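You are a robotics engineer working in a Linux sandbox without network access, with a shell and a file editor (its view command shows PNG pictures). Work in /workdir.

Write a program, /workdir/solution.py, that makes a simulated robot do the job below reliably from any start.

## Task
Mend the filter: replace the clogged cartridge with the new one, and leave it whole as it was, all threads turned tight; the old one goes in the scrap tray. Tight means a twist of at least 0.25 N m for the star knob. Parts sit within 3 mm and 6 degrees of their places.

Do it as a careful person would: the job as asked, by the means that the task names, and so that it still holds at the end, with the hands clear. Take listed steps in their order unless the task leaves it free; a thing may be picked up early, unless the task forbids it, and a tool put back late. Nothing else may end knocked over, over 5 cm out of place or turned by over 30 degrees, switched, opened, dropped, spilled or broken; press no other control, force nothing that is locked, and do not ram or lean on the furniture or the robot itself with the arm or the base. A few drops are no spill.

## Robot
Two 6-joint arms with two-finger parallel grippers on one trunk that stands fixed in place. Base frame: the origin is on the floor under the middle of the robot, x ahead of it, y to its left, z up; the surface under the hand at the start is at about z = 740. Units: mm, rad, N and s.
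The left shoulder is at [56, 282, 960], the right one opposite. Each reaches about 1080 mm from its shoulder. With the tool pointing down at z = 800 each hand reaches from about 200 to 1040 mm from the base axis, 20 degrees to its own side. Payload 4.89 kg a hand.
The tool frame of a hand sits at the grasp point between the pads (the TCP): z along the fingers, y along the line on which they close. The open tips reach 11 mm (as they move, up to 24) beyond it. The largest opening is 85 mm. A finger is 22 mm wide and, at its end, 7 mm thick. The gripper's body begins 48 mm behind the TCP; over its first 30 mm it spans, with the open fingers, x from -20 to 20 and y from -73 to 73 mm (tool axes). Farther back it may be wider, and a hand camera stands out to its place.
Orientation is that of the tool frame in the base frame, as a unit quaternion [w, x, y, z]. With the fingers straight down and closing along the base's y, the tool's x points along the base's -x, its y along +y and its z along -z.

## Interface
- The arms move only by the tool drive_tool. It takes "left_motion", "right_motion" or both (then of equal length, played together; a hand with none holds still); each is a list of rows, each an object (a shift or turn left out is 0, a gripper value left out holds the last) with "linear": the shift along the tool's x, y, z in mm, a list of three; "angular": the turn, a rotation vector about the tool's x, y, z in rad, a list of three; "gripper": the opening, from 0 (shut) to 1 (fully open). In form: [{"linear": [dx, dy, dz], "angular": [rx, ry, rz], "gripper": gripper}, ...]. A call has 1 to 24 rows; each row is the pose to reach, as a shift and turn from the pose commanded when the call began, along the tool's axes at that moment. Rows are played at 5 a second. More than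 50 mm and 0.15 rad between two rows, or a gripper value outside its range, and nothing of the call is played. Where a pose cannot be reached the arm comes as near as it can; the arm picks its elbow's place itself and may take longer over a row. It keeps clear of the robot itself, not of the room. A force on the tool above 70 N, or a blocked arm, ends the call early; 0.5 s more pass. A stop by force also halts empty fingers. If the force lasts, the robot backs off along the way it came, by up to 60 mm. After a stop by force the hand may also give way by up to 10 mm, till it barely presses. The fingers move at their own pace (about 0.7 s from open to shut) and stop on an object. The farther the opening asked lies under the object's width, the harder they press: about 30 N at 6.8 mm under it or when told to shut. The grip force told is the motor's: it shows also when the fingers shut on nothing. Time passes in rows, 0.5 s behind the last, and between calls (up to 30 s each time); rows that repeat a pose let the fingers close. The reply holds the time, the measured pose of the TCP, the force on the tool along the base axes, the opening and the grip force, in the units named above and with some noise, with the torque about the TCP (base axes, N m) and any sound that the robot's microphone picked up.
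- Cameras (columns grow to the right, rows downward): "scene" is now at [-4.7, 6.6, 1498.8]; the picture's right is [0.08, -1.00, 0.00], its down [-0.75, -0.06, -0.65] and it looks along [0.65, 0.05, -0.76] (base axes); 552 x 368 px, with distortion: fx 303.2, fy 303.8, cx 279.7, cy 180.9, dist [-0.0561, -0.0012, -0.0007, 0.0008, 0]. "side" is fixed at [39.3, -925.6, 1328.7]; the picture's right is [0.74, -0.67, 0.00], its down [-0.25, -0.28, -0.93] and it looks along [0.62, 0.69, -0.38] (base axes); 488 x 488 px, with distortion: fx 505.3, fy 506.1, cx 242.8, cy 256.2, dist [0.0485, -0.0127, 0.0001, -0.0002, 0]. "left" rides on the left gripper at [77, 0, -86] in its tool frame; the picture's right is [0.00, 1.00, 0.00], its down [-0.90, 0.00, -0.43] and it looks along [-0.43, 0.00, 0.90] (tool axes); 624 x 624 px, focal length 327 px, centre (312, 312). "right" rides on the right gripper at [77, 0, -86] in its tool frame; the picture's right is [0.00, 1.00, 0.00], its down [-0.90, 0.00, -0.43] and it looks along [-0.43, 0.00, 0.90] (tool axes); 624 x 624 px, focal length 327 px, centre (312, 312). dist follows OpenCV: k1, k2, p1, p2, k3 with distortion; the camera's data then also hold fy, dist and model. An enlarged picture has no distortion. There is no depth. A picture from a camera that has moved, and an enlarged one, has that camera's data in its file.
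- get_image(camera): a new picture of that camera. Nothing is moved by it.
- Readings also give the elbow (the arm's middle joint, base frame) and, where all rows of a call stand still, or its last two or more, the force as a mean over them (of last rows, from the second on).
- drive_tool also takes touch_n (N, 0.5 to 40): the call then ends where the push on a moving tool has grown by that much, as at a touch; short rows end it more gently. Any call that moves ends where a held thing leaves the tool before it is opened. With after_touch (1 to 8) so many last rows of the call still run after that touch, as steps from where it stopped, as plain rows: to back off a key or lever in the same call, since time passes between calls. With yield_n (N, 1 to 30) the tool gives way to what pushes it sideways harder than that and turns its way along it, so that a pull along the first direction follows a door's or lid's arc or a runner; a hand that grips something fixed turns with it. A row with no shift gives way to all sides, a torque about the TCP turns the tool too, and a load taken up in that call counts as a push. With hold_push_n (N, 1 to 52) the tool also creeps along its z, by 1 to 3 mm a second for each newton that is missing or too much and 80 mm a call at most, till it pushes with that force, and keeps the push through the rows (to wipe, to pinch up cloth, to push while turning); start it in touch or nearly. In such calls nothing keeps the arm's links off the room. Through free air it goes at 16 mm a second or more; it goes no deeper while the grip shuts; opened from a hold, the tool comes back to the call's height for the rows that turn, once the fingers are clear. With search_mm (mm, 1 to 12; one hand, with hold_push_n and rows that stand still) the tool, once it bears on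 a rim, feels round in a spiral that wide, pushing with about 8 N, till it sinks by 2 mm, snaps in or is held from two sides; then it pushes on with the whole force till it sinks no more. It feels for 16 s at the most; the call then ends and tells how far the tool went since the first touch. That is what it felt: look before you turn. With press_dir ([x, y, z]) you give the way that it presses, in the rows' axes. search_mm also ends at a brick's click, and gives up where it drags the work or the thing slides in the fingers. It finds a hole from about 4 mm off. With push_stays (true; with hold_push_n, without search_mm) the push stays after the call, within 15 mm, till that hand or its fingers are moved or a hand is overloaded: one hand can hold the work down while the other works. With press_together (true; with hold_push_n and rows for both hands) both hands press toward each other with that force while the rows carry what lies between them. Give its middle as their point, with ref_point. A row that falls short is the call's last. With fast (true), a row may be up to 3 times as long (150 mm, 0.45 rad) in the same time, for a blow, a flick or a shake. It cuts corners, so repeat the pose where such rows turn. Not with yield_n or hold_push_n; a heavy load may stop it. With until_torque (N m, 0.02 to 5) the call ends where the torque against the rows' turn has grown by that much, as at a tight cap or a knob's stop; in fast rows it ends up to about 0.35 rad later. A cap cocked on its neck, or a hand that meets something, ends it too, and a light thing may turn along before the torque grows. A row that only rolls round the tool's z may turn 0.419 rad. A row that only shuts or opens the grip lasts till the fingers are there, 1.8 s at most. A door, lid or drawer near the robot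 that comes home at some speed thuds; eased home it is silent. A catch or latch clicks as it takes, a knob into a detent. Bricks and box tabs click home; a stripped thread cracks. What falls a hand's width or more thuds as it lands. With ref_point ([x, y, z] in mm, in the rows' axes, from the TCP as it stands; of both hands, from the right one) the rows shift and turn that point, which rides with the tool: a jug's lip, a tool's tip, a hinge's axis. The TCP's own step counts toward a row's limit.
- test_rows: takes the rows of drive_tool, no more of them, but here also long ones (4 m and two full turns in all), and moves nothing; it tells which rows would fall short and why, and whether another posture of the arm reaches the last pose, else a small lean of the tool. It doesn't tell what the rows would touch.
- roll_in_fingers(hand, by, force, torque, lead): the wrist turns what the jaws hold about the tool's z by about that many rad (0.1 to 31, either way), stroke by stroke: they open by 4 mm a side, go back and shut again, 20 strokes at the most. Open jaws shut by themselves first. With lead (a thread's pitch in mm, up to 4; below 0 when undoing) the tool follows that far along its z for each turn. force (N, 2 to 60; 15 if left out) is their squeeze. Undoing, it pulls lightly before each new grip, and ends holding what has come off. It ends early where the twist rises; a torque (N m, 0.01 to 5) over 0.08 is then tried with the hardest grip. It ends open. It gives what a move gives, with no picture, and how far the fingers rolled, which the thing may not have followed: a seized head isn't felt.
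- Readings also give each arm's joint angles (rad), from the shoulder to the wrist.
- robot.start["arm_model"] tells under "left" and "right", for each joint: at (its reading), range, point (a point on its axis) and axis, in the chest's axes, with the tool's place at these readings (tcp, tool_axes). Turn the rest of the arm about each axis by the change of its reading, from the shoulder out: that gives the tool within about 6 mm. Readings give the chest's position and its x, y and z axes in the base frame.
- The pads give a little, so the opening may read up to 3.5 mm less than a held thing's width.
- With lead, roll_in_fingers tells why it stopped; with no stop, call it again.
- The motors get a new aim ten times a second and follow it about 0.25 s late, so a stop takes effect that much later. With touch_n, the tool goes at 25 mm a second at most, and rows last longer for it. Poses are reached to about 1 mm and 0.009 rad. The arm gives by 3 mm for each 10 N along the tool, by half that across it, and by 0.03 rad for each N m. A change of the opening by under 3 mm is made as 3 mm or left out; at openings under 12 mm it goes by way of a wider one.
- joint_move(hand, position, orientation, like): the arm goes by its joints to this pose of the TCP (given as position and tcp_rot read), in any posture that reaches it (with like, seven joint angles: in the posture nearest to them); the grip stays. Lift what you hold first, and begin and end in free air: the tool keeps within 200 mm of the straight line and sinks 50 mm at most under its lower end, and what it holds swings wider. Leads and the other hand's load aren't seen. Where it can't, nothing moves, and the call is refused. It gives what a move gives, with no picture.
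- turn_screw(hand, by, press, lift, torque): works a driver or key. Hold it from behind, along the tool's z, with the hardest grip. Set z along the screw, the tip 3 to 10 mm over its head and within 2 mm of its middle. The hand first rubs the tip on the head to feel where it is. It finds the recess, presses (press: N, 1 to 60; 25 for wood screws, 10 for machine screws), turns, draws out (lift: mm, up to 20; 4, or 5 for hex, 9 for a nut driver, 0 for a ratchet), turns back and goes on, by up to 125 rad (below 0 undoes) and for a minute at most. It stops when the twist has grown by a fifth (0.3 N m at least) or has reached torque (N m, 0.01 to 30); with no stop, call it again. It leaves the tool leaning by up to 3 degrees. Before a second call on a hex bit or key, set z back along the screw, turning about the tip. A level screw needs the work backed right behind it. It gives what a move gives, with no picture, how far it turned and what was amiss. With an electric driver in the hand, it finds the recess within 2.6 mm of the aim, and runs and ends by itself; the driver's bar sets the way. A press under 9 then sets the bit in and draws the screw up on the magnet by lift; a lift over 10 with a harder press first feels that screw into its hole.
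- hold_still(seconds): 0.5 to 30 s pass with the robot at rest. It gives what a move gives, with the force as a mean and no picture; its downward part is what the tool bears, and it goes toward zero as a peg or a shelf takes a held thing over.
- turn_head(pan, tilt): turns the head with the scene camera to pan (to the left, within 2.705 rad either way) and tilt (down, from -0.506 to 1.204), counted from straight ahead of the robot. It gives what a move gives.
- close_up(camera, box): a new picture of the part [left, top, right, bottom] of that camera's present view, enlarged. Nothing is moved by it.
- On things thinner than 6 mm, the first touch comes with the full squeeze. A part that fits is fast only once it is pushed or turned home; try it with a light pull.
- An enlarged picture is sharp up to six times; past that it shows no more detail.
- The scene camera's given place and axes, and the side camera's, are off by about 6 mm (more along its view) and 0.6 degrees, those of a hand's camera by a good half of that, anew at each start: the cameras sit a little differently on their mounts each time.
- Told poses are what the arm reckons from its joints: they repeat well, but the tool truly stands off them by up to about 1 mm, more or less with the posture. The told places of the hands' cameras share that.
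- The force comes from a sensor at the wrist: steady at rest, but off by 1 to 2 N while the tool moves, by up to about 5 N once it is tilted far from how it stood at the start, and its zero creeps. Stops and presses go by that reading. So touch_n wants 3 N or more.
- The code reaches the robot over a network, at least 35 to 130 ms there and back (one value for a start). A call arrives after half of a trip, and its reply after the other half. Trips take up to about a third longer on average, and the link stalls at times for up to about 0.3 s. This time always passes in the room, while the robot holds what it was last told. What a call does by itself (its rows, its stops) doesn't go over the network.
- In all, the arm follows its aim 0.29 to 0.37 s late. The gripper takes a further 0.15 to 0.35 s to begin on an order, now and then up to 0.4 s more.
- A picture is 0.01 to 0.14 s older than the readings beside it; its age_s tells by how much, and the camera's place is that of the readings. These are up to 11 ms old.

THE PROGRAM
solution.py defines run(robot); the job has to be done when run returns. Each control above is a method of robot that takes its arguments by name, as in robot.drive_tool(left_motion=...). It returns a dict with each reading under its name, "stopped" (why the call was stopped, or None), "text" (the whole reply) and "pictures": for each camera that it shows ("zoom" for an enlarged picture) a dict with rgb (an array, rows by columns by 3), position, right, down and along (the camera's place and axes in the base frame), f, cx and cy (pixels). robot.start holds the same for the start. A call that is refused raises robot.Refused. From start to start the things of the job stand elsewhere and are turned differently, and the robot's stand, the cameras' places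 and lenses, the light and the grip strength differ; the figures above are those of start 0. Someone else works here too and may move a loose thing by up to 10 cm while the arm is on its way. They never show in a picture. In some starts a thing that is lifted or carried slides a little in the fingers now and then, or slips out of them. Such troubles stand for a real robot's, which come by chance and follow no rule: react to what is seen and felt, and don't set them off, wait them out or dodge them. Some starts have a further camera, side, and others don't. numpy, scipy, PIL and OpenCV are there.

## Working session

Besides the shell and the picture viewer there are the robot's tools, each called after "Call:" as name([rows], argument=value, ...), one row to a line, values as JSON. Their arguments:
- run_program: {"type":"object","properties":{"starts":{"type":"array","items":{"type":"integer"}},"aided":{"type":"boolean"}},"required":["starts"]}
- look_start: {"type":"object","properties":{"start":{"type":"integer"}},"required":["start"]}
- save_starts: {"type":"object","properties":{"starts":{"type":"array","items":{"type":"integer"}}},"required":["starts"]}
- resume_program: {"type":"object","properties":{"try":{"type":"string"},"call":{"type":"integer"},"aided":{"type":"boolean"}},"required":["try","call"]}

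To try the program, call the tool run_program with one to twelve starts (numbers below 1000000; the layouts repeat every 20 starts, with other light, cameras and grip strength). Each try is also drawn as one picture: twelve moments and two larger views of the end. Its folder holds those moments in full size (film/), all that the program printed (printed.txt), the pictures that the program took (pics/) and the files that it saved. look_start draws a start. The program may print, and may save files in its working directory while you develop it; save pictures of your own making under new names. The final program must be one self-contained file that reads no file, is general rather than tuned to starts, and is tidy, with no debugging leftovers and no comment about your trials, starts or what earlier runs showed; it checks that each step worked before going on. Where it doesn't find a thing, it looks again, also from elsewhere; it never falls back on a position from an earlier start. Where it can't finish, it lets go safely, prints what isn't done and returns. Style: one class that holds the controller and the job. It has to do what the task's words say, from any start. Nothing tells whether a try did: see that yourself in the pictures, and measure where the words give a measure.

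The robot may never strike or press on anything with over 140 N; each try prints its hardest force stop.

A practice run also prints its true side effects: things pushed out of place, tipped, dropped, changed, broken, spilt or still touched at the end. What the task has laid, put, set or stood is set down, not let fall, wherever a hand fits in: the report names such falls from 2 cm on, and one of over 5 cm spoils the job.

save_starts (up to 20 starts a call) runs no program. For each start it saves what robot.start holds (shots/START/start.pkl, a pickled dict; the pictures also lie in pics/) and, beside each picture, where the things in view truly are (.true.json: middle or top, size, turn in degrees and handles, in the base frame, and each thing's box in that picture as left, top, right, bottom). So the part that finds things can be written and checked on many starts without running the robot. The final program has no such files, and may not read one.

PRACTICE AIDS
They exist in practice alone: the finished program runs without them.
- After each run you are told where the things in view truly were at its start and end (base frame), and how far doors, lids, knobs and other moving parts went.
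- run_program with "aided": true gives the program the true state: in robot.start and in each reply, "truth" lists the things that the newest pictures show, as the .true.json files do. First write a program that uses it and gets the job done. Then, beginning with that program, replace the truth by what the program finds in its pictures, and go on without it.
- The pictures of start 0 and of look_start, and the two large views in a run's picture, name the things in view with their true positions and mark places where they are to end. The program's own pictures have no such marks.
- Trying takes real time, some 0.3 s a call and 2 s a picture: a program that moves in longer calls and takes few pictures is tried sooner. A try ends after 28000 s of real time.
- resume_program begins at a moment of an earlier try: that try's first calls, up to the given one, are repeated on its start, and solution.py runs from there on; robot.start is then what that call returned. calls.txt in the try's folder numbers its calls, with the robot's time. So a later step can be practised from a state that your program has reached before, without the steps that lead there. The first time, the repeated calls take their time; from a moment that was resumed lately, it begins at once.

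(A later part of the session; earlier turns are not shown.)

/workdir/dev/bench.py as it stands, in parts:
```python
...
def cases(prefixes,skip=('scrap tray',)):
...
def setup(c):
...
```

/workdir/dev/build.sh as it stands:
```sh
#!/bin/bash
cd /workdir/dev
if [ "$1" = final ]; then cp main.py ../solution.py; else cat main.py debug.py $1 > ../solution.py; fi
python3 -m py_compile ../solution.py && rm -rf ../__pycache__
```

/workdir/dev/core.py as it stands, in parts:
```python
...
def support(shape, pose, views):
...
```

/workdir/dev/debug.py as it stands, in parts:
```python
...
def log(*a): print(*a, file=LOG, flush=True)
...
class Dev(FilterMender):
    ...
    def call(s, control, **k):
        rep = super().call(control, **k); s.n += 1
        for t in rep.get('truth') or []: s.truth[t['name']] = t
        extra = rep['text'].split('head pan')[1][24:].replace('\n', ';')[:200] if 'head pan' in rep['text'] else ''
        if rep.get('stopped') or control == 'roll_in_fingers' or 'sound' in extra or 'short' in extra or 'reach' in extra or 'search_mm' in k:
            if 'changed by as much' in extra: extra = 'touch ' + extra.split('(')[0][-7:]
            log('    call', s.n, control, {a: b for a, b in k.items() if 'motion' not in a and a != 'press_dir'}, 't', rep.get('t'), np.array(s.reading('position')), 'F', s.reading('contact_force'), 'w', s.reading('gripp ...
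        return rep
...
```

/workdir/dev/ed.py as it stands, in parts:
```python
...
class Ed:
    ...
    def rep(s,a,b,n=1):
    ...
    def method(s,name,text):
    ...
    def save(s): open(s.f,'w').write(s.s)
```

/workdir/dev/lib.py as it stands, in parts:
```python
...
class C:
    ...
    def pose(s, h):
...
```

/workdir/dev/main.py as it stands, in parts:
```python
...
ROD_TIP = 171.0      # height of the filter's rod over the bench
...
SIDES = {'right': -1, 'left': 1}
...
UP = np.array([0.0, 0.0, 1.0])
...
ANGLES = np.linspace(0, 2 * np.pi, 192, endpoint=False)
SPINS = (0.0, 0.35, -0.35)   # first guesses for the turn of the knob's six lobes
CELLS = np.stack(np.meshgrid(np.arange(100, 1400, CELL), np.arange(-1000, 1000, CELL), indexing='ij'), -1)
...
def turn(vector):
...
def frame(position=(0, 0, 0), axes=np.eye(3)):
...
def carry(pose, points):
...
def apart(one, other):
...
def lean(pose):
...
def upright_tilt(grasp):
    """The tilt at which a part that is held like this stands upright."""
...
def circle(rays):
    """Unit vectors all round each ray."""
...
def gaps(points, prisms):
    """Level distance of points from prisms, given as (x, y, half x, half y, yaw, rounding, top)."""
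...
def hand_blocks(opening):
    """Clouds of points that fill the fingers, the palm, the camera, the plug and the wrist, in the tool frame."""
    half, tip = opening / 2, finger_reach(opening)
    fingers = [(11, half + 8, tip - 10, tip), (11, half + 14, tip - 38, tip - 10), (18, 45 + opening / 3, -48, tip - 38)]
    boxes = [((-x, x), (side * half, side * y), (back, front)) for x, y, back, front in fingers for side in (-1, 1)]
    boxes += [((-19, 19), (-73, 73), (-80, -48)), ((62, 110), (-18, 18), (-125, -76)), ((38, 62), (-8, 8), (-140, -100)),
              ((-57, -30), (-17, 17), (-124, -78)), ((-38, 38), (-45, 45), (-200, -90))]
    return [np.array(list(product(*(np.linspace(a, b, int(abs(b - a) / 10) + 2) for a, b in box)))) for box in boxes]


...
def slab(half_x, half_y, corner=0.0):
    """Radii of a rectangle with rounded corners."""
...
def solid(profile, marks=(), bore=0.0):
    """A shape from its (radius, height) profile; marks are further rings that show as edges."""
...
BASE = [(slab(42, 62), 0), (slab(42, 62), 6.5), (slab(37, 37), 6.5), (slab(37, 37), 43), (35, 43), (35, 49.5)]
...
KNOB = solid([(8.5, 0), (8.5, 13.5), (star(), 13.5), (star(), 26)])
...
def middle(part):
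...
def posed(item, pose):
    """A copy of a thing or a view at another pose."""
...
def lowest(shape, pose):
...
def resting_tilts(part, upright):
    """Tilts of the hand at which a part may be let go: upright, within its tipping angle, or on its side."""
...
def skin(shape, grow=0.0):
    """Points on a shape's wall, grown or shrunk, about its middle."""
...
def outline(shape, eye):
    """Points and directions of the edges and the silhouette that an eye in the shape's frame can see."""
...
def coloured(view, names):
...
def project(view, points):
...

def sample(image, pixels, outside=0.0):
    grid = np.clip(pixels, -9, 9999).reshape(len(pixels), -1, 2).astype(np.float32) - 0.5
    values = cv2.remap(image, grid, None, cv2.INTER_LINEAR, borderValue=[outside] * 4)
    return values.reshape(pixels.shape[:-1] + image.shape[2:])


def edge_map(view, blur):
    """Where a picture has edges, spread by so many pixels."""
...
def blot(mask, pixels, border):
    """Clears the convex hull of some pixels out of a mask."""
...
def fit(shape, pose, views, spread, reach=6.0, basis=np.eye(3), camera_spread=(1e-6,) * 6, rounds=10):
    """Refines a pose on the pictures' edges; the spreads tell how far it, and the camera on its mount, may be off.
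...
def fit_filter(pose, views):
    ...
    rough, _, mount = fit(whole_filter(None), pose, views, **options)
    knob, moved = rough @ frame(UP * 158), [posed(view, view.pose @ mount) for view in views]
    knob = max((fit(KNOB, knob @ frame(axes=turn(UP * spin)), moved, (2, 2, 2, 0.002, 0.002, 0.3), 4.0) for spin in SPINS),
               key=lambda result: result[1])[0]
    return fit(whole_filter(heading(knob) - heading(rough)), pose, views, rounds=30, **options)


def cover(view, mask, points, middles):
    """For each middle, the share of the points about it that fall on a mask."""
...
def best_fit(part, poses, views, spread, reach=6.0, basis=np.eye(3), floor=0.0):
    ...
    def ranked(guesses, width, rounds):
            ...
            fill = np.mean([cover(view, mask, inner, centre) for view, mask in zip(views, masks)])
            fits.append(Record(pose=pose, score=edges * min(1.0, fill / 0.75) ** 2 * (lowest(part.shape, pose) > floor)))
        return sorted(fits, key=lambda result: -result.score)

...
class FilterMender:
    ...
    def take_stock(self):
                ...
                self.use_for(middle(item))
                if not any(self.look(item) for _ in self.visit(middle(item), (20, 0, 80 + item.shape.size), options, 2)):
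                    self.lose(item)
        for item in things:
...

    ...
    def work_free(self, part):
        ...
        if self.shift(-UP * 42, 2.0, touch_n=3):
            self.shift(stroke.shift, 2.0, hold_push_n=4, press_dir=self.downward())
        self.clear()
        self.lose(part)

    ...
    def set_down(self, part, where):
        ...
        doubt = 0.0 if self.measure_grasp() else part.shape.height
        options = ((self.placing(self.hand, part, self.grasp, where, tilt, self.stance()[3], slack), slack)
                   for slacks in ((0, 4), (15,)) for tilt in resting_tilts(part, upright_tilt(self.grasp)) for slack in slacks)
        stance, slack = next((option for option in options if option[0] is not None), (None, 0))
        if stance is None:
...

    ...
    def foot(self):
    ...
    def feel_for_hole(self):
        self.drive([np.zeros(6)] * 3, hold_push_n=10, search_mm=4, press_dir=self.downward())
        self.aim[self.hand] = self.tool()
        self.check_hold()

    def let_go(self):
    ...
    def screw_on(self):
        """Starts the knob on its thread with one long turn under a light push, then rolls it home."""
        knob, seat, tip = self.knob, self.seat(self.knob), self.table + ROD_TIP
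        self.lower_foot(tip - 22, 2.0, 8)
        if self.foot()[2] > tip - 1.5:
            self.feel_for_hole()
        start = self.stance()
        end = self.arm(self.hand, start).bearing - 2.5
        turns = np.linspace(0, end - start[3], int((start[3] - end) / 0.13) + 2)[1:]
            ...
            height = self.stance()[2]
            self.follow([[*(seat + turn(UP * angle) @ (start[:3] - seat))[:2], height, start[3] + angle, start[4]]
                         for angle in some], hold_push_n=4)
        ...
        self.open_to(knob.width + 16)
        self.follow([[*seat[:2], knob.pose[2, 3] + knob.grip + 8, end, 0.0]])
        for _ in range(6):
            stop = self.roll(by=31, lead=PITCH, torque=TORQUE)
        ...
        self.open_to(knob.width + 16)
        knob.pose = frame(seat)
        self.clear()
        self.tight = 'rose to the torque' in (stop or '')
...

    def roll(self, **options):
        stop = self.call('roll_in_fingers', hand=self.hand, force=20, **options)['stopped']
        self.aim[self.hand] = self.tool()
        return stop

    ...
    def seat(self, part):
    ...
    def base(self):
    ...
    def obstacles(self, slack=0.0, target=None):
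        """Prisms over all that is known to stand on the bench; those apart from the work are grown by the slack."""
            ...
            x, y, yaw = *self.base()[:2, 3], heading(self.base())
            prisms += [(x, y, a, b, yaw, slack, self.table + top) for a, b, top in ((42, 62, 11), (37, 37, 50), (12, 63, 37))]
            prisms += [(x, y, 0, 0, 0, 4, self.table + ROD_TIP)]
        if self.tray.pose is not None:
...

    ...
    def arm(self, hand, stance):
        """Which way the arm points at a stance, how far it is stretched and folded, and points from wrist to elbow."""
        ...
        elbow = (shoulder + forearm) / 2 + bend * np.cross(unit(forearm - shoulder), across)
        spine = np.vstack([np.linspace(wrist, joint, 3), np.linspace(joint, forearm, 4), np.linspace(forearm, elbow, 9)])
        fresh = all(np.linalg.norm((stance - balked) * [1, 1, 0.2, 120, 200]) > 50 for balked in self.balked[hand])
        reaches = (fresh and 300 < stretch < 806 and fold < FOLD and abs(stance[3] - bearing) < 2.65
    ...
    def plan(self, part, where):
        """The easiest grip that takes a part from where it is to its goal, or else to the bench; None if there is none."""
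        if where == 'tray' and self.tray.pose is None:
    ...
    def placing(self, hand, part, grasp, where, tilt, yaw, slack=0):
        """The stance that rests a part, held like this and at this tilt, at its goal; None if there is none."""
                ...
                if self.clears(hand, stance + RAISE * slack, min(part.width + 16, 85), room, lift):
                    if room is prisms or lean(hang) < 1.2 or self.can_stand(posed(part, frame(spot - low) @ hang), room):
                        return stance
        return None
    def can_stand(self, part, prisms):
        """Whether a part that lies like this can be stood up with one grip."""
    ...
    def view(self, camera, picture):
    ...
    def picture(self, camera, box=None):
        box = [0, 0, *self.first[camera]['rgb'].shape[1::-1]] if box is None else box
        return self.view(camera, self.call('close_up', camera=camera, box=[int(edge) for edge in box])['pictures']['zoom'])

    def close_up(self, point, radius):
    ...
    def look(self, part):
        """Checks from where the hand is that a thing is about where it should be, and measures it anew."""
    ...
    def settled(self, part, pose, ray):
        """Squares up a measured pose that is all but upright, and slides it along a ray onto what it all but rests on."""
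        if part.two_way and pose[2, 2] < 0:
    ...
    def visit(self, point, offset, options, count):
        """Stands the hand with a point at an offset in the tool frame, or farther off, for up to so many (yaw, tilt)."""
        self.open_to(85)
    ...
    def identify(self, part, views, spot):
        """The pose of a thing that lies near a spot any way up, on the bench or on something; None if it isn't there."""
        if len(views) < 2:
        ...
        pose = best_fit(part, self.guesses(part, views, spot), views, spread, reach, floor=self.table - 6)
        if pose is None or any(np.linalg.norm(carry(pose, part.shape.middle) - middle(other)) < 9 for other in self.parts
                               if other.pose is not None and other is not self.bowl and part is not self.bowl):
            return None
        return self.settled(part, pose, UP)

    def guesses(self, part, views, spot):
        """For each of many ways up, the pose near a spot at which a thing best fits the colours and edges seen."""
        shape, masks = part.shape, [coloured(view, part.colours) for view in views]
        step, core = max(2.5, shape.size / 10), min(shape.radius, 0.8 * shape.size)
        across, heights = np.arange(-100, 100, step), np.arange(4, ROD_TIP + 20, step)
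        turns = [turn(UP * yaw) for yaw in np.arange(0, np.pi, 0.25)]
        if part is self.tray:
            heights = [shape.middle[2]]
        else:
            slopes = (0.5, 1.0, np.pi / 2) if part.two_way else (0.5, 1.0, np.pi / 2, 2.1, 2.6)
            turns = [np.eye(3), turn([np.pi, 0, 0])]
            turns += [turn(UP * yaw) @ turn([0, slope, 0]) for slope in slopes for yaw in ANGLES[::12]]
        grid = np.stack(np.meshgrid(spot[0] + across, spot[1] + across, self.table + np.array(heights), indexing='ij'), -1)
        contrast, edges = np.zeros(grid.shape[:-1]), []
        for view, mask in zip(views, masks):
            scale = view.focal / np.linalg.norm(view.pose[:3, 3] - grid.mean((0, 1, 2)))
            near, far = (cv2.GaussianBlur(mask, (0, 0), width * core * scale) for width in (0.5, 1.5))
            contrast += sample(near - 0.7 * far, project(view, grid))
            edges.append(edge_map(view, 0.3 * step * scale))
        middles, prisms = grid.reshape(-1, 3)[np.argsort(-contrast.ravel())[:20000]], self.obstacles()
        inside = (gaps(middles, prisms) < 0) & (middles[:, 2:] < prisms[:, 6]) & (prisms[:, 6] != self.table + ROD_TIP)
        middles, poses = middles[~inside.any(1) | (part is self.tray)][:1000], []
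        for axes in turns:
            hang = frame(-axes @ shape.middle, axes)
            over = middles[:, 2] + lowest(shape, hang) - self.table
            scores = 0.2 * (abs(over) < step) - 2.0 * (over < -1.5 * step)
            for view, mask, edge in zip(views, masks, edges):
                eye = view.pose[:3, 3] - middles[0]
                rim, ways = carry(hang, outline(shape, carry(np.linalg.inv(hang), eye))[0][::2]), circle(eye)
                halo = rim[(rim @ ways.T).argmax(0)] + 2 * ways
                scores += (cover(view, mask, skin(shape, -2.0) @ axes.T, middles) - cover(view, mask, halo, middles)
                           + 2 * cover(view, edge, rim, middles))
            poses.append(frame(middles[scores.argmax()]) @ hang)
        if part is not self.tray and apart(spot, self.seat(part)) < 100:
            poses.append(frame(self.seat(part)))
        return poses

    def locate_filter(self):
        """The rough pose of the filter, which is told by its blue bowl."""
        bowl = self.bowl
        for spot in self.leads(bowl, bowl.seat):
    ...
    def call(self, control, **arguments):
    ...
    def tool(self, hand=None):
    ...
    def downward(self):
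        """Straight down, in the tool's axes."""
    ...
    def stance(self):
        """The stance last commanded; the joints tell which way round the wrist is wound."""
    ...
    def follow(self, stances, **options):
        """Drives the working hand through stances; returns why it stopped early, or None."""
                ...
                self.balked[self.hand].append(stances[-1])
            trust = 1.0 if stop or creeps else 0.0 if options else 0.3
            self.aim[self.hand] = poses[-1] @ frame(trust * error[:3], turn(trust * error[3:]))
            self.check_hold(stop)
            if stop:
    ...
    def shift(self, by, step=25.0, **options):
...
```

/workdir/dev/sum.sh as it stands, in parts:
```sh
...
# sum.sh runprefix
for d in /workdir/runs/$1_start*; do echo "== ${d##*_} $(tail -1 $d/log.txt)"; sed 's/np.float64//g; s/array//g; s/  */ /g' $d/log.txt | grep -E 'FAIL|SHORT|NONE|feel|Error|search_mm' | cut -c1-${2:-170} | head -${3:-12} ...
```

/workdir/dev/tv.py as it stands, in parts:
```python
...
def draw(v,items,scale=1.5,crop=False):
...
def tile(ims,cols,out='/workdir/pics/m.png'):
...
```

```bash
cd /workdir/dev && cat > p7.py <<'EOF'
from ed import Ed
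e = Ed()
e.rep('''    fingers = [(11, half + 8, tip - 10, tip), (11, half + 14, tip - 38, tip - 10), (18, 45 + opening / 3, -48, tip - 38)]
''', '''    fingers = [(11, half + 8, tip - 10, tip), (11, half + 14, tip - 38, tip - 10),
               (18, 45 + opening / 3, -48, tip - 38)]
''')
e.rep('''    boxes += [((-19, 19), (-73, 73), (-80, -48)), ((62, 110), (-18, 18), (-125, -76)), ((38, 62), (-8, 8), (-140, -100)),
              ((-57, -30), (-17, 17), (-124, -78)), ((-38, 38), (-45, 45), (-200, -90))]
''', '''    boxes += [((-19, 19), (-73, 73), (-80, -48)), ((62, 110), (-18, 18), (-125, -76)),
              ((38, 62), (-8, 8), (-140, -100)), ((-57, -30), (-17, 17), (-124, -78)),
              ((-38, 38), (-45, 45), (-200, -90))]
''')
e.rep('''    knob = max((fit(KNOB, knob @ frame(axes=turn(UP * spin)), moved, (2, 2, 2, 0.002, 0.002, 0.3), 4.0) for spin in SPINS),
               key=lambda result: result[1])[0]
''', '''    fits = [fit(KNOB, knob @ frame(axes=turn(UP * spin)), moved, (2, 2, 2, 0.002, 0.002, 0.3), 4.0) for spin in SPINS]
    knob = max(fits, key=lambda result: result[1])[0]
''')
e.rep('''            fits.append(Record(pose=pose, score=edges * min(1.0, fill / 0.75) ** 2 * (lowest(part.shape, pose) > floor)))
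''', '''            score = edges * min(1.0, fill / 0.75) ** 2 if lowest(part.shape, pose) > floor else 0.0
            fits.append(Record(pose=pose, score=score))
''')
e.rep('''                if not any(self.look(item) for _ in self.visit(middle(item), (20, 0, 80 + item.shape.size), options, 2)):
''', '''                visits = self.visit(middle(item), (20, 0, 80 + item.shape.size), options, 2)
                if not any(self.look(item) for _ in visits):
''')
e.rep('''        options = ((self.placing(self.hand, part, self.grasp, where, tilt, self.stance()[3], slack), slack)
                   for slacks in ((0, 4), (15,)) for tilt in resting_tilts(part, upright_tilt(self.grasp)) for slack in slacks)
''', '''        tilts = resting_tilts(part, upright_tilt(self.grasp))
        options = ((self.placing(self.hand, part, self.grasp, where, tilt, self.stance()[3], slack), slack)
                   for tilt, slack in [*product(tilts, (0, 4)), *product(tilts, (15,))])
''')
e.rep('''            prisms += [(x, y, a, b, yaw, slack, self.table + top) for a, b, top in ((42, 62, 11), (37, 37, 50), (12, 63, 37))]
''', '''            blocks = ((42, 62, 11), (37, 37, 50), (12, 63, 37))
            prisms += [(x, y, a, b, yaw, slack, self.table + top) for a, b, top in blocks]
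''')
e.rep('''The easiest grip that takes a part from where it is to its goal, or else to the bench; None if there is none.''',
      '''The easiest grip that takes a part to its goal, or else to the bench; None if there is none.''')
e.rep('''                    if room is prisms or lean(hang) < 1.2 or self.can_stand(posed(part, frame(spot - low) @ hang), room):
''', '''                    laid = posed(part, frame(spot - low) @ hang)
                    if room is prisms or lean(hang) < 1.2 or self.can_stand(laid, room):
''')
e.rep('''        return self.view(camera, self.call('close_up', camera=camera, box=[int(edge) for edge in box])['pictures']['zoom'])
''', '''        reply = self.call('close_up', camera=camera, box=[int(edge) for edge in box])
        return self.view(camera, reply['pictures']['zoom'])
''')
e.rep('''Squares up a measured pose that is all but upright, and slides it along a ray onto what it all but rests on.''',
      '''Squares up a measured pose that is all but upright, and slides it along a ray onto its support.''')
e.rep('''Stands the hand with a point at an offset in the tool frame, or farther off, for up to so many (yaw, tilt).''',
      '''Yields at up to so many (yaw, tilt), with a point at an offset in the tool frame, or farther off.''')
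e.rep('''The pose of a thing that lies near a spot any way up, on the bench or on something; None if it isn't there.''',
      '''The pose of a thing that lies near a spot, any way up and on anything; None if it isn't there.''')
e.rep('''        if pose is None or any(np.linalg.norm(carry(pose, part.shape.middle) - middle(other)) < 9 for other in self.parts
                               if other.pose is not None and other is not self.bowl and part is not self.bowl):
''', '''        taken = [middle(other) for other in self.parts
                 if other.pose is not None and other is not self.bowl and part is not self.bowl]
        if pose is None or any(np.linalg.norm(carry(pose, part.shape.middle) - place) < 9 for place in taken):
''')
e.rep('''        grid = np.stack(np.meshgrid(spot[0] + across, spot[1] + across, self.table + np.array(heights), indexing='ij'), -1)
''', '''        grid = np.stack(np.meshgrid(across, across, heights, indexing='ij'), -1) + (*spot[:2], self.table)
''')
e.rep('''        spine = np.vstack([np.linspace(wrist, joint, 3), np.linspace(joint, forearm, 4), np.linspace(forearm, elbow, 9)])
''', '''        spine = np.vstack([np.linspace(*link) for link in ((wrist, joint, 3), (joint, forearm, 4), (forearm, elbow, 9))])
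''')
e.rep('''        spine = np.vstack([np.linspace(*link) for link in ((wrist, joint, 3), (joint, forearm, 4), (forearm, elbow, 9))])
''', '''        links = ((wrist, joint, 3), (joint, forearm, 4), (forearm, elbow, 9))
        spine = np.vstack([np.linspace(*link) for link in links])
''')
e.rep('''        stop = self.call('roll_in_fingers', hand=self.hand, force=20, **options)['stopped']
''', '''        stop = self.call('roll_in_fingers', hand=self.hand, force=20, **options)['stopped']
''')
e.save()
EOF
python3 p7.py; awk 'length($0) > 120 {print FNR": "$0}' main.py; sed -i 's/)) + 2)/)) + 5)/' x_drop.py
python3 - <<'EOF'
s = open('/workdir/dev/debug.py').read()
s = s.replace("        if rep.get('stopped') or control", "        if 'leant' in rep['text']: log('  LEANT', s.n, [l for l in rep['text'].split('\\n') if 'leant' in l], s.stance())\n        if rep.get('stopped') or control")
open('/workdir/dev/debug.py', 'w').write(s)
EOF
./build.sh x_drop.py
```

```text
(no output)
```

Call:
run_program(starts=[22,24,25,26,27,29,30,32,33,34], aided=true)

```text
start 22: the program ran to its end; ended at 1671 s after 595 calls; force stops 0; side effects: none; picture: runs/033_start22/film.png
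truly, at the start (base frame, mm): new cartridge middle [925.0, -77.0, 769.0], turned -92.0 degrees; filter bowl middle [790.0, -100.0, 837.0], turned -90.0 degrees; sealing collar middle [790.0, -100.0, 894.0], turned -90.0 degrees; star knob middle [790.0, -100.0, 911.0], turned -90.0 degrees; scrap top [820.0, 180.0, 744.0], turned -90.0 degrees
truly, at the end (base frame, mm): new cartridge middle [925.0, -77.0, 769.0], turned -92.0 degrees; swarf magnet middle [695.0, 5.0, 759.0], turned 158.0 degrees; spacer sleeve middle [565.0, -183.0, 749.0], turned -94.0 degrees; filter bowl middle [661.0, 41.0, 793.0], turned -77.0 degrees; sealing collar middle [678.0, -231.0, 744.0], turned 52.0 degrees; star knob middle [644.0, -101.0, 753.0], turned -21.0 degrees; clogged cartridge middle [790.0, -100.0, 813.0], turned -90.0 degrees; scrap top [820.0, 180.0, 744.0], turned -90.0 degrees
Stopped: the swarf magnet cannot be found. Not done: take off the swarf magnet; put the clogged cartridge in the scrap tray; fit the new cartridge; fit the swarf magnet; fit the spacer sleeve; fit the filter bowl; fit the sealing collar; fit the star knob; see that the clogged cartridge is still in the tray.

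start 24: the program ran to its end; ended at 1001 s after 336 calls; force stops 0; side effects: none; picture: runs/033_start24/film.png
truly, at the start (base frame, mm): new cartridge middle [527.0, -139.0, 769.0], turned 143.0 degrees; filter bowl middle [640.0, 0.0, 837.0], turned -90.0 degrees; sealing collar middle [640.0, 0.0, 894.0], turned -90.0 degrees; star knob middle [640.0, 0.0, 911.0], turned -90.0 degrees; scrap top [670.0, 280.0, 744.0], turned -90.0 degrees; scrap tray middle [670.0, 280.0, 755.0], turned -90.0 degrees
truly, at the end (base frame, mm): new cartridge middle [641.0, 0.0, 813.0], turned 128.0 degrees; filter bowl middle [639.0, 0.0, 837.0], turned -90.0 degrees; sealing collar middle [640.0, 0.0, 894.0], turned -55.0 degrees; star knob middle [640.0, 0.0, 911.0], turned -158.0 degrees; clogged cartridge middle [671.0, 280.0, 773.0], turned -88.0 degrees; scrap top [670.0, 280.0, 744.0], turned -90.0 degrees
The filter is mended.

start 25: the program ran to its end; ended at 1077 s after 364 calls; force stops 0; side effects: none; picture: runs/033_start25/film.png
truly, at the start (base frame, mm): new cartridge middle [805.0, -36.0, 769.0], turned -149.0 degrees; filter bowl middle [790.0, -150.0, 837.0], turned -90.0 degrees; sealing collar middle [790.0, -150.0, 894.0], turned -90.0 degrees; star knob middle [790.0, -150.0, 911.0], turned -90.0 degrees; scrap top [820.0, 130.0, 744.0], turned -90.0 degrees
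truly, at the end (base frame, mm): new cartridge middle [790.0, -150.0, 813.0], turned -156.0 degrees; filter bowl middle [790.0, -150.0, 837.0], turned -90.0 degrees; sealing collar middle [790.0, -150.0, 894.0], turned 161.0 degrees; star knob middle [790.0, -150.0, 911.0], turned 56.0 degrees; clogged cartridge middle [821.0, 132.0, 773.0], turned -74.0 degrees; scrap top [820.0, 130.0, 744.0], turned -90.0 degrees
The filter is mended.

start 26: the program ran to its end; ended at 1190 s after 389 calls; force stops 0; side effects: none; picture: runs/033_start26/film.png
truly, at the start (base frame, mm): new cartridge middle [715.0, -296.0, 769.0], turned -88.0 degrees; filter bowl middle [690.0, -100.0, 837.0], turned -90.0 degrees; sealing collar middle [690.0, -100.0, 894.0], turned -90.0 degrees; star knob middle [690.0, -100.0, 911.0], turned -90.0 degrees; scrap top [720.0, 180.0, 744.0], turned -90.0 degrees; scrap tray middle [720.0, 180.0, 755.0], turned -90.0 degrees
truly, at the end (base frame, mm): new cartridge middle [690.0, -100.0, 813.0], turned -30.0 degrees; filter bowl middle [690.0, -100.0, 837.0], turned -90.0 degrees; sealing collar middle [690.0, -100.0, 894.0], turned -89.0 degrees; star knob middle [690.0, -100.0, 911.0], turned 36.0 degrees; clogged cartridge middle [722.0, 182.0, 773.0], turned -71.0 degrees; scrap top [720.0, 180.0, 744.0], turned -90.0 degrees
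The filter is mended.

start 27: the program ran to its end; ended at 1271 s after 449 calls; force stops 0; side effects: none; picture: runs/033_start27/film.png
truly, at the start (base frame, mm): new cartridge middle [549.0, -330.0, 769.0], turned -154.0 degrees; filter bowl middle [640.0, -100.0, 837.0], turned -90.0 degrees; sealing collar middle [640.0, -100.0, 894.0], turned -90.0 degrees; star knob middle [640.0, -100.0, 911.0], turned -90.0 degrees; scrap top [670.0, 180.0, 744.0], turned -90.0 degrees; scrap tray middle [670.0, 180.0, 755.0], turned -90.0 degrees; leaflet middle [827.0, -415.0, 873.0], turned -107.0 degrees
truly, at the end (base frame, mm): new cartridge middle [641.0, -100.0, 813.0], turned -85.0 degrees; filter bowl middle [641.0, -100.0, 837.0], turned -89.0 degrees; sealing collar middle [640.0, -100.0, 894.0], turned -89.0 degrees; star knob middle [640.0, -100.0, 911.0], turned 45.0 degrees; clogged cartridge middle [670.0, 180.0, 773.0], turned -16.0 degrees; scrap top [670.0, 180.0, 744.0], turned -90.0 degrees
The filter is mended.

start 29: the program ran to its end; ended at 1428 s after 499 calls; force stops 0; side effects: none; picture: runs/033_start29/film.png
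truly, at the start (base frame, mm): new cartridge middle [651.0, -167.0, 769.0], turned 59.0 degrees; filter bowl middle [640.0, -50.0, 837.0], turned -90.0 degrees; sealing collar middle [640.0, -50.0, 894.0], turned -90.0 degrees; star knob middle [640.0, -50.0, 911.0], turned -90.0 degrees; scrap top [670.0, 230.0, 744.0], turned -90.0 degrees; scrap tray middle [670.0, 230.0, 755.0], turned -90.0 degrees
truly, at the end (base frame, mm): new cartridge middle [640.0, -51.0, 813.0], turned 19.0 degrees; filter bowl middle [640.0, -51.0, 837.0], turned -164.0 degrees; sealing collar middle [640.0, -50.0, 894.0], turned -110.0 degrees; star knob middle [640.0, -50.0, 911.0], turned 148.0 degrees; clogged cartridge middle [671.0, 229.0, 773.0], turned 42.0 degrees; scrap top [670.0, 230.0, 744.0], turned -90.0 degrees
The filter is mended.

start 30: the program ran to its end; ended at 1326 s after 447 calls; force stops 0; side effects: none; picture: runs/033_start30/film.png
truly, at the start (base frame, mm): new cartridge middle [547.0, -54.0, 769.0], turned -105.0 degrees; filter bowl middle [640.0, 50.0, 837.0], turned -90.0 degrees; sealing collar middle [640.0, 50.0, 894.0], turned -90.0 degrees; star knob middle [640.0, 50.0, 911.0], turned -90.0 degrees; scrap top [670.0, 330.0, 744.0], turned -90.0 degrees; scrap tray middle [670.0, 330.0, 755.0], turned -90.0 degrees; leaflet middle [816.0, -251.0, 873.0], turned -75.0 degrees
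truly, at the end (base frame, mm): new cartridge middle [641.0, 50.0, 813.0], turned -95.0 degrees; filter bowl middle [640.0, 50.0, 837.0], turned -99.0 degrees; sealing collar middle [640.0, 50.0, 894.0], turned -92.0 degrees; star knob middle [640.0, 50.0, 911.0], turned 145.0 degrees; clogged cartridge middle [672.0, 330.0, 773.0], turned -88.0 degrees; scrap top [670.0, 330.0, 744.0], turned -90.0 degrees
The filter is mended.

start 32: the program ran to its end; ended at 1162 s after 401 calls; force stops 0; side effects: none; picture: runs/033_start32/film.png
truly, at the start (base frame, mm): new cartridge middle [467.0, -34.0, 769.0], turned -175.0 degrees; filter bowl middle [640.0, 50.0, 837.0], turned -90.0 degrees; sealing collar middle [640.0, 50.0, 894.0], turned -90.0 degrees; star knob middle [640.0, 50.0, 911.0], turned -90.0 degrees; scrap top [670.0, 330.0, 744.0], turned -90.0 degrees; leaflet middle [753.0, -273.0, 873.0], turned -86.0 degrees; scrap tray middle [670.0, 330.0, 755.0], turned -90.0 degrees
truly, at the end (base frame, mm): new cartridge middle [640.0, 50.0, 813.0], turned -155.0 degrees; filter bowl middle [640.0, 50.0, 837.0], turned -90.0 degrees; sealing collar middle [640.0, 50.0, 894.0], turned -91.0 degrees; star knob middle [640.0, 50.0, 911.0], turned 78.0 degrees; clogged cartridge middle [669.0, 330.0, 773.0], turned -88.0 degrees; scrap top [670.0, 330.0, 744.0], turned -90.0 degrees
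The filter is mended.

start 33: the program ran to its end; ended at 1369 s after 471 calls; force stops 0; side effects: none; picture: runs/033_start33/film.png
truly, at the start (base frame, mm): new cartridge middle [792.0, -130.0, 769.0], turned 94.0 degrees; filter bowl middle [740.0, 0.0, 837.0], turned -90.0 degrees; sealing collar middle [740.0, 0.0, 894.0], turned -90.0 degrees; star knob middle [740.0, 0.0, 911.0], turned -90.0 degrees; scrap top [770.0, 280.0, 744.0], turned -90.0 degrees
truly, at the end (base frame, mm): new cartridge middle [741.0, 0.0, 813.0], turned 84.0 degrees; filter bowl middle [741.0, 0.0, 837.0], turned -90.0 degrees; sealing collar middle [740.0, 0.0, 894.0], turned -88.0 degrees; star knob middle [740.0, 0.0, 911.0], turned 105.0 degrees; clogged cartridge middle [771.0, 279.0, 773.0], turned -75.0 degrees; scrap top [770.0, 280.0, 744.0], turned -90.0 degrees
The filter is mended.

start 34: the program ran to its end; ended at 1201 s after 437 calls; force stops 0; side effects: none; picture: runs/033_start34/film.png
truly, at the start (base frame, mm): new cartridge middle [556.0, -29.0, 769.0], turned -138.0 degrees; filter bowl middle [740.0, 0.0, 837.0], turned -90.0 degrees; sealing collar middle [740.0, 0.0, 894.0], turned -90.0 degrees; star knob middle [740.0, 0.0, 911.0], turned -90.0 degrees; scrap top [770.0, 280.0, 744.0], turned -90.0 degrees
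truly, at the end (base frame, mm): new cartridge middle [740.0, -1.0, 813.0], turned -36.0 degrees; filter bowl middle [740.0, 0.0, 837.0], turned -90.0 degrees; sealing collar middle [740.0, 0.0, 894.0], turned -91.0 degrees; star knob middle [740.0, 0.0, 911.0], turned 61.0 degrees; clogged cartridge middle [770.0, 279.0, 773.0], turned 56.0 degrees; scrap top [770.0, 280.0, 744.0], turned -90.0 degrees
The filter is mended.
```

```bash
cd /workdir/dev && ./build.sh final; for d in ../runs/033_*; do echo "== $(basename $d)"; grep -E "FAIL|SHORT|LEANT|work_free|feel_for|Traceback" $d/log.txt | grep -v "slipped out" | sed 's/  */ /g' | cut -c1-170 | head -6; done
```

```text
== 033_start22
 work_free sealing collar t 421.7 n 107 right
 work_free swarf magnet t 668.7 n 221 right
 work_free swarf magnet t 1015.0 n 341 right
 FAIL work_free no hand can get at the swarf magnet n 341
 work_free swarf magnet t 1078.0 n 368 right
 FAIL work_free no hand can get at the swarf magnet n 368
== 033_start24
== 033_start25
== 033_start26
 SHORT the arm fell short right [690.7 -99.5 935.8 -2.23 0.02] -> [688.86 -99.41 937.04 -2.23 0. ] at [685.8 -94.9 934.2 -2.23 -0. ] joints [0.284, 0.564, 0.0, 1.379, 1.9
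== 033_start27
 work_free new cartridge t 777.6 n 282 right
== 033_start29
== 033_start30
 work_free star knob t 383.2 n 84 left
 work_free star knob t 436.8 n 100 left
 work_free star knob t 485.9 n 116 left
 work_free star knob t 542.5 n 132 left
== 033_start32
== 033_start33
 work_free star knob t 411.4 n 89 right
== 033_start34
```

```bash
cd /workdir/dev && cmp main.py ../solution.py; sed 's/np.float64//g; s/array//g; s/  */ /g' ../runs/033_start22/log.txt | grep -A200 "DROP swarf" | grep -v " 1 OK \|take_stock\|recover\|^bring\|views_of" | cut -c1-150 | head -36; echo; sed 's/  */ /g' ../runs/033_start26/log.txt | grep -B5 -A4 SHORT | cut -c1-250
```

```text
 DROP swarf magnet [767.64 -52.76 951.73 0.4 -0.17]
 FAIL set_down the swarf magnet slipped out of the jaws n 184
 find swarf magnet t 631.7 n 205 right
 fit swarf magnet 3 NONE edges 0.30 fill 0.90 [775.3 -81.79 785.18] lean 0.623 err [ 80.3 -86.79 26.18] tilt 90 n 214 cpu 4.8
 fit swarf magnet 3 OK edges 0.55 fill 0.89 [694.84 5.44 759.72] lean 1.577 err [-0.16 0.44 0.72] tilt 90 n 221 cpu 4.3
 plan swarf magnet bench -> None cpu 5.7
 work_free swarf magnet t 668.7 n 221 right
 call 226 drive_tool {'touch_n': 3} t 700.5 [701.5 2.4 801.7] F [-0.8, -0.8, 1.2] w 0.0 touch row 17 
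 find swarf magnet t 704.5 n 228 right
 fit swarf magnet 3 NONE edges 0.35 fill 0.93 [752.07 -61.47 759.51] lean 1.461 err [ 57.07 -66.47 0.51] tilt 90 n 239 cpu 5.6
 fit swarf magnet 3 NONE edges 0.30 fill 0.96 [ 813.69 -103.27 759.7 ] lean 1.537 err [ 118.69 -108.27 0.7 ] tilt 90 n 256 cpu 4.1
 fit swarf magnet 3 NONE edges 0.25 fill 0.32 [797.93 82.86 895.67] lean 1.666 err [102.93 77.86 136.67] tilt 90 n 265 cpu 5.5
 fit swarf magnet 2 NONE edges 0.25 fill 0.81 [ 345.49 -461.61 771.05] lean 1.448 err [-349.51 -466.61 12.05] tilt 90 n 271 cpu 3.5
 fit swarf magnet 3 NONE edges 0.34 fill 0.90 [767.8 -78.1 791.95] lean 0.640 err [ 72.8 -83.1 32.95] tilt 90 n 296 cpu 4.2
 fit swarf magnet 3 NONE edges 0.24 fill 0.93 [ 621.33 -750.33 776.67] lean 1.572 err [ -73.67 -755.33 17.67] tilt 90 n 305 cpu 4.6
 fit swarf magnet 2 NONE edges 0.42 fill 0.62 [1167.16 -152.92 764.67] lean 1.732 err [ 472.16 -157.92 5.67] tilt 90 n 310 cpu 2.8
 fit swarf magnet 3 NONE edges 0.28 fill 0.80 [941.15 544.44 759.37] lean 1.568 err [246.15 539.44 0.37] tilt 90 n 318 cpu 4.1
 fit swarf magnet 2 NONE edges 0.22 fill 0.95 [1142.88 486.83 790.17] lean 0.812 err [447.88 481.83 31.17] tilt 90 n 322 cpu 2.1
 fit swarf magnet 3 NONE edges 0.30 fill 0.94 [749.36 -73.15 830.96] lean 1.636 err [ 54.36 -78.15 71.96] tilt 90 n 332 cpu 3.4
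 fit swarf magnet 3 OK edges 0.43 fill 0.93 [ 914.04 -328.07 916.9 ] lean 1.085 err [ 219.04 -333.07 157.9 ] tilt 90 n 341 cpu 4.5
 plan swarf magnet bench -> None cpu 0.5
 work_free swarf magnet t 1015.0 n 341 right
 FAIL work_free no hand can get at the swarf magnet n 341
 find swarf magnet t 1067.5 n 360 right
 fit swarf magnet 3 OK edges 0.43 fill 0.87 [ 914.04 -327.36 917.56] lean 0.878 err [ 219.04 -332.36 158.56] tilt 90 n 368 cpu 4.7
 plan swarf magnet bench -> None cpu 0.7
 work_free swarf magnet t 1078.0 n 368 right
 FAIL work_free no hand can get at the swarf magnet n 368
 find swarf magnet t 1129.8 n 388 right
 fit swarf magnet 3 OK edges 0.42 fill 0.89 [ 914.26 -326.46 917.27] lean 0.876 err [ 219.26 -331.46 158.27] tilt 90 n 396 cpu 5.7
 plan swarf magnet bench -> None cpu 0.5
 work_free swarf magnet t 1140.3 n 396 right
 FAIL work_free no hand can get at the swarf magnet n 396
 find swarf magnet t 1193.3 n 416 right
 fit swarf magnet 3 NONE edges 0.35 fill 0.87 [ 917.48 -320.96 918. ] lean 0.532 err [ 222.48 -325.96 159. ] tilt 90 n 424 cpu 3.3
 fit swarf magnet 3 NONE edges 0.33 fill 0.95 [807.62 -83.9 755.12] lean 1.022 err [112.62 -88.9 -3.88] tilt 90 n 438 cpu 3.3

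 fit star knob 1 OK edges 0.85 fill 0.95 [ 531.38 -103.83 754.65] lean 0.011 err [-1.62 0.17 1.65] tilt 0 n 361 cpu 0.1
 put_on_rod star knob t 984.2 n 364 right
 fit star knob 1 OK edges 0.82 fill 1.00 [688.24 -99.33 940.1 ] lean 0.008 err [-0.76 -0.33 2.1 ] tilt 0 n 367 cpu 0.2
 fit star knob 1 OK edges 0.82 fill 1.00 [688.21 -99.28 931.13] lean 0.003 err [-0.79 -0.28 2.13] tilt 1 n 370 cpu 0.2
 call 371 drive_tool {'touch_n': 8} t 995.9 [ 690.3 -100.9 939.2] F [0.6, -1.0, 0.5] w 40.5 touch row 7 
 SHORT the arm fell short right [690.7 -99.5 935.8 -2.23 0.02] -> [688.86 -99.41 937.04 -2.23 0. ] at [685.8 -94.9 934.2 -2.23 -0. ] joints [0.284, 0.564, 0.0, 1.379, 1.939, 1.562, 2.515] top 937.0436573913069 []
 call 376 roll_in_fingers {'hand': 'right', 'force': 20, 'by': 31, 'lead': 1.25, 'torque': 0.5} t 1075.2 [ 690.1 -100.1 933.5] F [0.3, -0.2, -0.6] w 60.0 ingers rolled: 15.882;strokes: 6
 call 377 roll_in_fingers {'hand': 'right', 'force': 20, 'by': 31, 'lead': 1.25, 'torque': 0.5} t 1141.7 [ 689.9 -100.7 931.2] F [0.0, 0.2, -0.5] w 60.4 ingers rolled: 15.708;strokes: 6
 call 378 roll_in_fingers {'hand': 'right', 'force': 20, 'by': 31, 'lead': 1.25, 'torque': 0.5} t 1168.3 [ 689.8 -100.7 930.7] F [-0.1, 0.0, -0.6] w 60.0 ingers rolled: 2.217;strokes: 3;stopped: the twist at the wrist rose to the torque asked for
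 fit star knob 1 OK edges 0.88 fill 1.00 [688.68 -99.17 912.72] lean 0.008 err [-1.32 0.83 1.72] tilt 0 n 381 cpu 0.1
```

```bash
cd /workdir/dev && cp main.py main_v4.py && cat bench.py && cat > p8.py <<'EOF'
from ed import Ed
e = Ed()
e.method('blobs', '''    def unknown(self, view):
        """A mask of where a picture shows neither a known thing nor the hand."""
        mask = np.ones(view.log.shape[:2], np.float32)
        known = [carry(item.pose, item.shape.rings) for item in [*self.parts, self.tray] if item.pose is not None]
        if self.bases:
            known.append(carry(self.base(), solid(BASE, [(slab(12, 64), 37)]).rings))
        if view.camera in SIDES:
            known += [carry(view.told @ np.linalg.inv(self.lens[view.camera]), block) for block in hand_blocks(85)[:7]]
        for points in known:
            blot(mask, project(view, points), 3)
        return mask

    def blobs(self, part, view, height):
        """Rows of (x, y, z, score) where a picture shows a patch of a thing's colour and size that isn't yet known."""
        unknown = self.unknown(view)
        mask, around = coloured(view, part.colours) * unknown, np.maximum(coloured(view, ['mat']), 0.8 * (1 - unknown))
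        middles = np.insert(CELLS, 2, self.table + height + part.shape.middle[2], -1)
        spots = middles[sample(cv2.blur(mask, (7, 7)), project(view, middles)) > 0.2][:30000]
        if not len(spots):
            return np.zeros((0, 4))
        ways, size = circle(spots - view.pose[:3, 3]), part.shape.size
        scores = cover(view, mask, 0.48 * size * ways, spots) * cover(view, around, (1.1 * size + 6) * ways, spots)
        return np.column_stack([spots, scores])
''')
e.method('guesses', '''    def guesses(self, part, views, spot):
        """For each of many ways up, the pose near a spot at which a thing best fits the colours and edges seen."""
        shape, step = part.shape, max(2.5, part.shape.size / 10)
        middles, poses = self.likely_middles(part, views, spot, step), []
        masks = [coloured(view, part.colours) for view in views]
        edges = [edge_map(view, 0.3 * step * magnification(view, spot)) for view in views]
        turns = [turn(UP * yaw) for yaw in np.arange(0, np.pi, 0.25)]
        if part is not self.tray:
            slopes = (0.5, 1.0, np.pi / 2) if part.two_way else (0.5, 1.0, np.pi / 2, 2.1, 2.6)
            turns = [np.eye(3), turn([np.pi, 0, 0])]
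            turns += [turn(UP * yaw) @ turn([0, slope, 0]) for slope in slopes for yaw in ANGLES[::12]]
        for axes in turns:
            hang = frame(-axes @ shape.middle, axes)
            over = middles[:, 2] + lowest(shape, hang) - self.table
            scores = 0.2 * (abs(over) < step) - 2.0 * (over < -1.5 * step)
            for view, mask, edge in zip(views, masks, edges):
                eye = view.pose[:3, 3] - middles[0]
                rim, ways = carry(hang, outline(shape, carry(np.linalg.inv(hang), eye))[0][::2]), circle(eye)
                halo = rim[(rim @ ways.T).argmax(0)] + 2 * ways
                scores += (cover(view, mask, skin(shape, -2.0) @ axes.T, middles) - cover(view, mask, halo, middles)
                           + 2 * cover(view, edge, rim, middles))
            poses.append(frame(middles[scores.argmax()]) @ hang)
        if part is not self.tray and apart(spot, self.seat(part)) < 100:
            poses.append(frame(self.seat(part)))
        return poses

    def likely_middles(self, part, views, spot, step):
        """Points near a spot at which a thing could rest and its colour stands out, best away from known things."""
        shape, across = part.shape, np.arange(-100, 100, step)
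        heights = [shape.middle[2]] if part is self.tray else np.arange(4, ROD_TIP + 20, step)
        grid = np.stack(np.meshgrid(across, across, heights, indexing='ij'), -1) + (*spot[:2], self.table)
        contrast, core = np.zeros(grid.shape[:-1]), min(shape.radius, 0.8 * shape.size)
        for view in views:
            mask = coloured(view, part.colours) * (0.5 + 0.5 * self.unknown(view))
            near, far = (cv2.GaussianBlur(mask, (0, 0), blur * core * magnification(view, spot)) for blur in (0.5, 1.5))
            contrast += sample(near - 0.7 * far, project(view, grid))
        if part is not self.tray:
            prisms = self.obstacles()
            distances, tops = gaps(grid[:, :, :1], prisms), prisms[:, 6]
            floor = np.where((distances < 0) & (tops != self.table + ROD_TIP), tops, self.table).max(-1)
            ceiling = np.where(distances < shape.size, tops, self.table).max(-1) + shape.size + step
            contrast[(grid[..., 2] < floor) | (grid[..., 2] > ceiling)] = -np.inf
        return grid.reshape(-1, 3)[np.argsort(-contrast.ravel())[:1000]]
''')
e.rep('''def sample(image, pixels, outside=0.0):''', '''def magnification(view, point):
    """Pixels for each mm at a point."""
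    return view.focal / np.linalg.norm(view.pose[:3, 3] - point)


def sample(image, pixels, outside=0.0):''')
e.rep('''        start = self.stance()
        end = self.arm(self.hand, start).bearing - 2.5''', '''        start, axis = self.stance(), self.foot()
        end = self.arm(self.hand, start).bearing - 2.5''')
e.rep('''[[*(seat + turn(UP * angle) @ (start[:3] - seat))[:2]''', '''[[*(axis + turn(UP * angle) @ (start[:3] - axis))[:2]''')
e.rep('''        self.follow([[*seat[:2], knob.pose[2, 3] + knob.grip + 8, end, 0.0]])
''', '''        self.aim[self.hand] = self.tool()
        self.follow([[*middle(knob)[:2], knob.pose[2, 3] + knob.grip + 8, end, 0.0]])
''')
e.rep('''        knob, seat, tip = self.knob, self.seat(self.knob), self.table + ROD_TIP
''', '''        knob, tip = self.knob, self.table + ROD_TIP
''')
e.rep('''        knob.pose = frame(seat)
''', '''        knob.pose = frame(self.seat(knob))
''')
e.rep('''            trust = 1.0 if stop or creeps else 0.0 if options else 0.3
            self.aim[self.hand] = poses[-1] @ frame(trust * error[:3], turn(trust * error[3:]))
''', '''            trust = 1.0 if stop else 0.0 if options else 0.3
            self.aim[self.hand] = poses[-1] @ frame(trust * error[:3], turn(trust * error[3:]))
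            if creeps:
                self.aim[self.hand][2, 3] = self.tool()[2, 3]
''')
e.rep('''            self.shift(stroke.shift, 2.0, hold_push_n=4, press_dir=self.downward())
''', '''            self.shift(stroke.shift, 2.0, hold_push_n=4, press_dir=self.downward())
''')
e.save()
EOF
python3 p8.py; awk 'length($0) > 120 {print FNR": "$0}' main.py
```

```text
from tv import *
import time
def cases(prefixes,skip=('scrap tray',)):
    out=[]
    for f in sorted(sum([glob.glob(f'/workdir/runs/{p}*/log.txt') for p in prefixes],[])):
        R=f.split('/')[-2]; L=open(f).read().split('\n'); seen={}
        for i,l in enumerate(L):
            g=re.match(r'\s+fit (.*?) ([23]) (OK|NONE) .*fill \S+ \[(.*?)\] lean \S+ err \[(.*?)\] tilt (\d+) n (\d+)',l)
            if not g or g[1] in skip: continue
            s=[x for x in L[:i] if 'views_of' in x][-1]; spot=np.array(re.search(r'\[(.*?)\]',s)[1].split(),float)
            T=np.array(g[4].split(),float)-np.array(g[5].split(),float)
            hand=s.split()[-1]; sh={'left':(56,282),'right':(56,-282)}
            if apart(spot,sh[hand])>860: hand=min(sh,key=lambda h:apart(spot,sh[h]))
            key=(g[1],tuple(np.round(T/10)))
            if abs(T-spot)[:2].max()<90 and seen.get(key,0)<(1 if g[6]=='0' else 2) and not (g[1]=='new cartridge' and int(g[7])<60):
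                seen[key]=seen.get(key,0)+1; out.append((R,int(g[7]),int(g[2]),hand,g[1],spot,T,int(g[6])))
    return out
def setup(c):
    R,n,k,hand,name,spot,T,tilt=c
    m=restore(R); m.hand=hand; m.table=m.bases[hand][2,3]
    cl=[int(l.split()[0]) for l in open(f'/workdir/runs/{R}/calls.txt') if 'close_up' in l]; i=cl.index(n)
    V=[vw(m,R,x,hand) for x in cl[i-k+1:i+1]]
    p=[q for q in m.parts if q.name==name][0]
    for q in m.stack: q.pose=None
    p.pose=None
    return m,p,V
def one(c):
    R,n,k,hand,name,spot,T,tilt=c
    m,p,V=setup(c); t=time.process_time(); pose=m.identify(p,V,spot); t=time.process_time()-t
    if pose is None: return f'BAD {R} {n} {name} tilt {tilt} none'
    e=np.linalg.norm(carry(pose,p.shape.middle)-T); a=np.degrees(lean(pose)); da=min(abs(a-tilt),abs(180-a-tilt) if p.two_way else 999)
    return f"{'ok ' if e<5 and da<6 else 'BAD'} {R} {n} {name} tilt {tilt} got {a:.0f} err {e:.1f} edges {fit(p.shape,pose,V,(1,1,1,.01,.01,.1),2)[1]:.2f} cpu {t:.0f}"
if __name__=='__main__':
    from multiprocessing import Pool
    cv2.setNumThreads(1)
    C=cases(sys.argv[1].split(','))
    with Pool(2) as P: r=P.map(one,C,1)
    print('\n'.join(x for x in r if len(sys.argv)>2 or x.startswith('BAD'))); print(sum(x.startswith('ok') for x in r),len(r))
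```

```bash
cd /workdir/dev && time OMP_NUM_THREADS=1 timeout 570 python3 bench.py 026,030,033
```

```text
BAD 026_start17 105 sealing collar tilt 16 none
BAD 030_start23 202 spacer sleeve tilt 180 none
BAD 033_start22 214 swarf magnet tilt 90 none
BAD 033_start33 327 new cartridge tilt 90 got 87 err 6.5 edges 0.30 cpu 10
101 105
real	9m22.181s
user	18m20.457s
sys	0m5.480s
```

```bash
cd /workdir/dev && cat > t_b.py <<'EOF'
from bench import *
ims = []
for c in cases(['030_start23', '033_start33']):
    if c[1] in (202, 327):
        m, p, V = setup(c); print(c[4:], m.base()[:3, 3])
        L = m.likely_middles(p, V, c[5], max(2.5, p.shape.size / 10)); print(L[0], np.linalg.norm(L - c[6], axis=1).min())
        pose = m.identify(p, V, c[5]); ims += [cv2.resize(draw(v, [(p.shape, pose)] if pose is not None else [], 1.0), (400, 400)) for v in V]
tile(ims, 3)
EOF
OMP_NUM_THREADS=2 python3 t_b.py; grep -h " n 202 \| n 327 " ../runs/030_start23/log.txt ../runs/033_start33/log.txt | grep fit | sed 's/  */ /g'
```

```text
('spacer sleeve', array([672.  , 212.  , 750.39]), array([674., 213., 749.]), 180) [740.44  49.93 740.89]
[674.5  214.5  752.39] 1.429020643657738
('new cartridge', array([ 756.  , -128.  ,  768.81]), array([ 763., -126.,  763.]), 90) [740.67  -0.23 739.81]
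[ 759.64 -124.36  758.62] 1.8067533382271945
 fit spacer sleeve 3 OK edges 0.63 fill 0.99 [673.72 211.68 749.76] lean 0.011 err [-0.28 -1.32 0.76] tilt 180 n 202 cpu 4.9
 fit new cartridge 3 OK edges 0.57 fill 0.85 [ 763.85 -125.2 762.23] lean 1.564 err [ 0.85 0.8 -0.77] tilt 90 n 327 cpu 5.1
```

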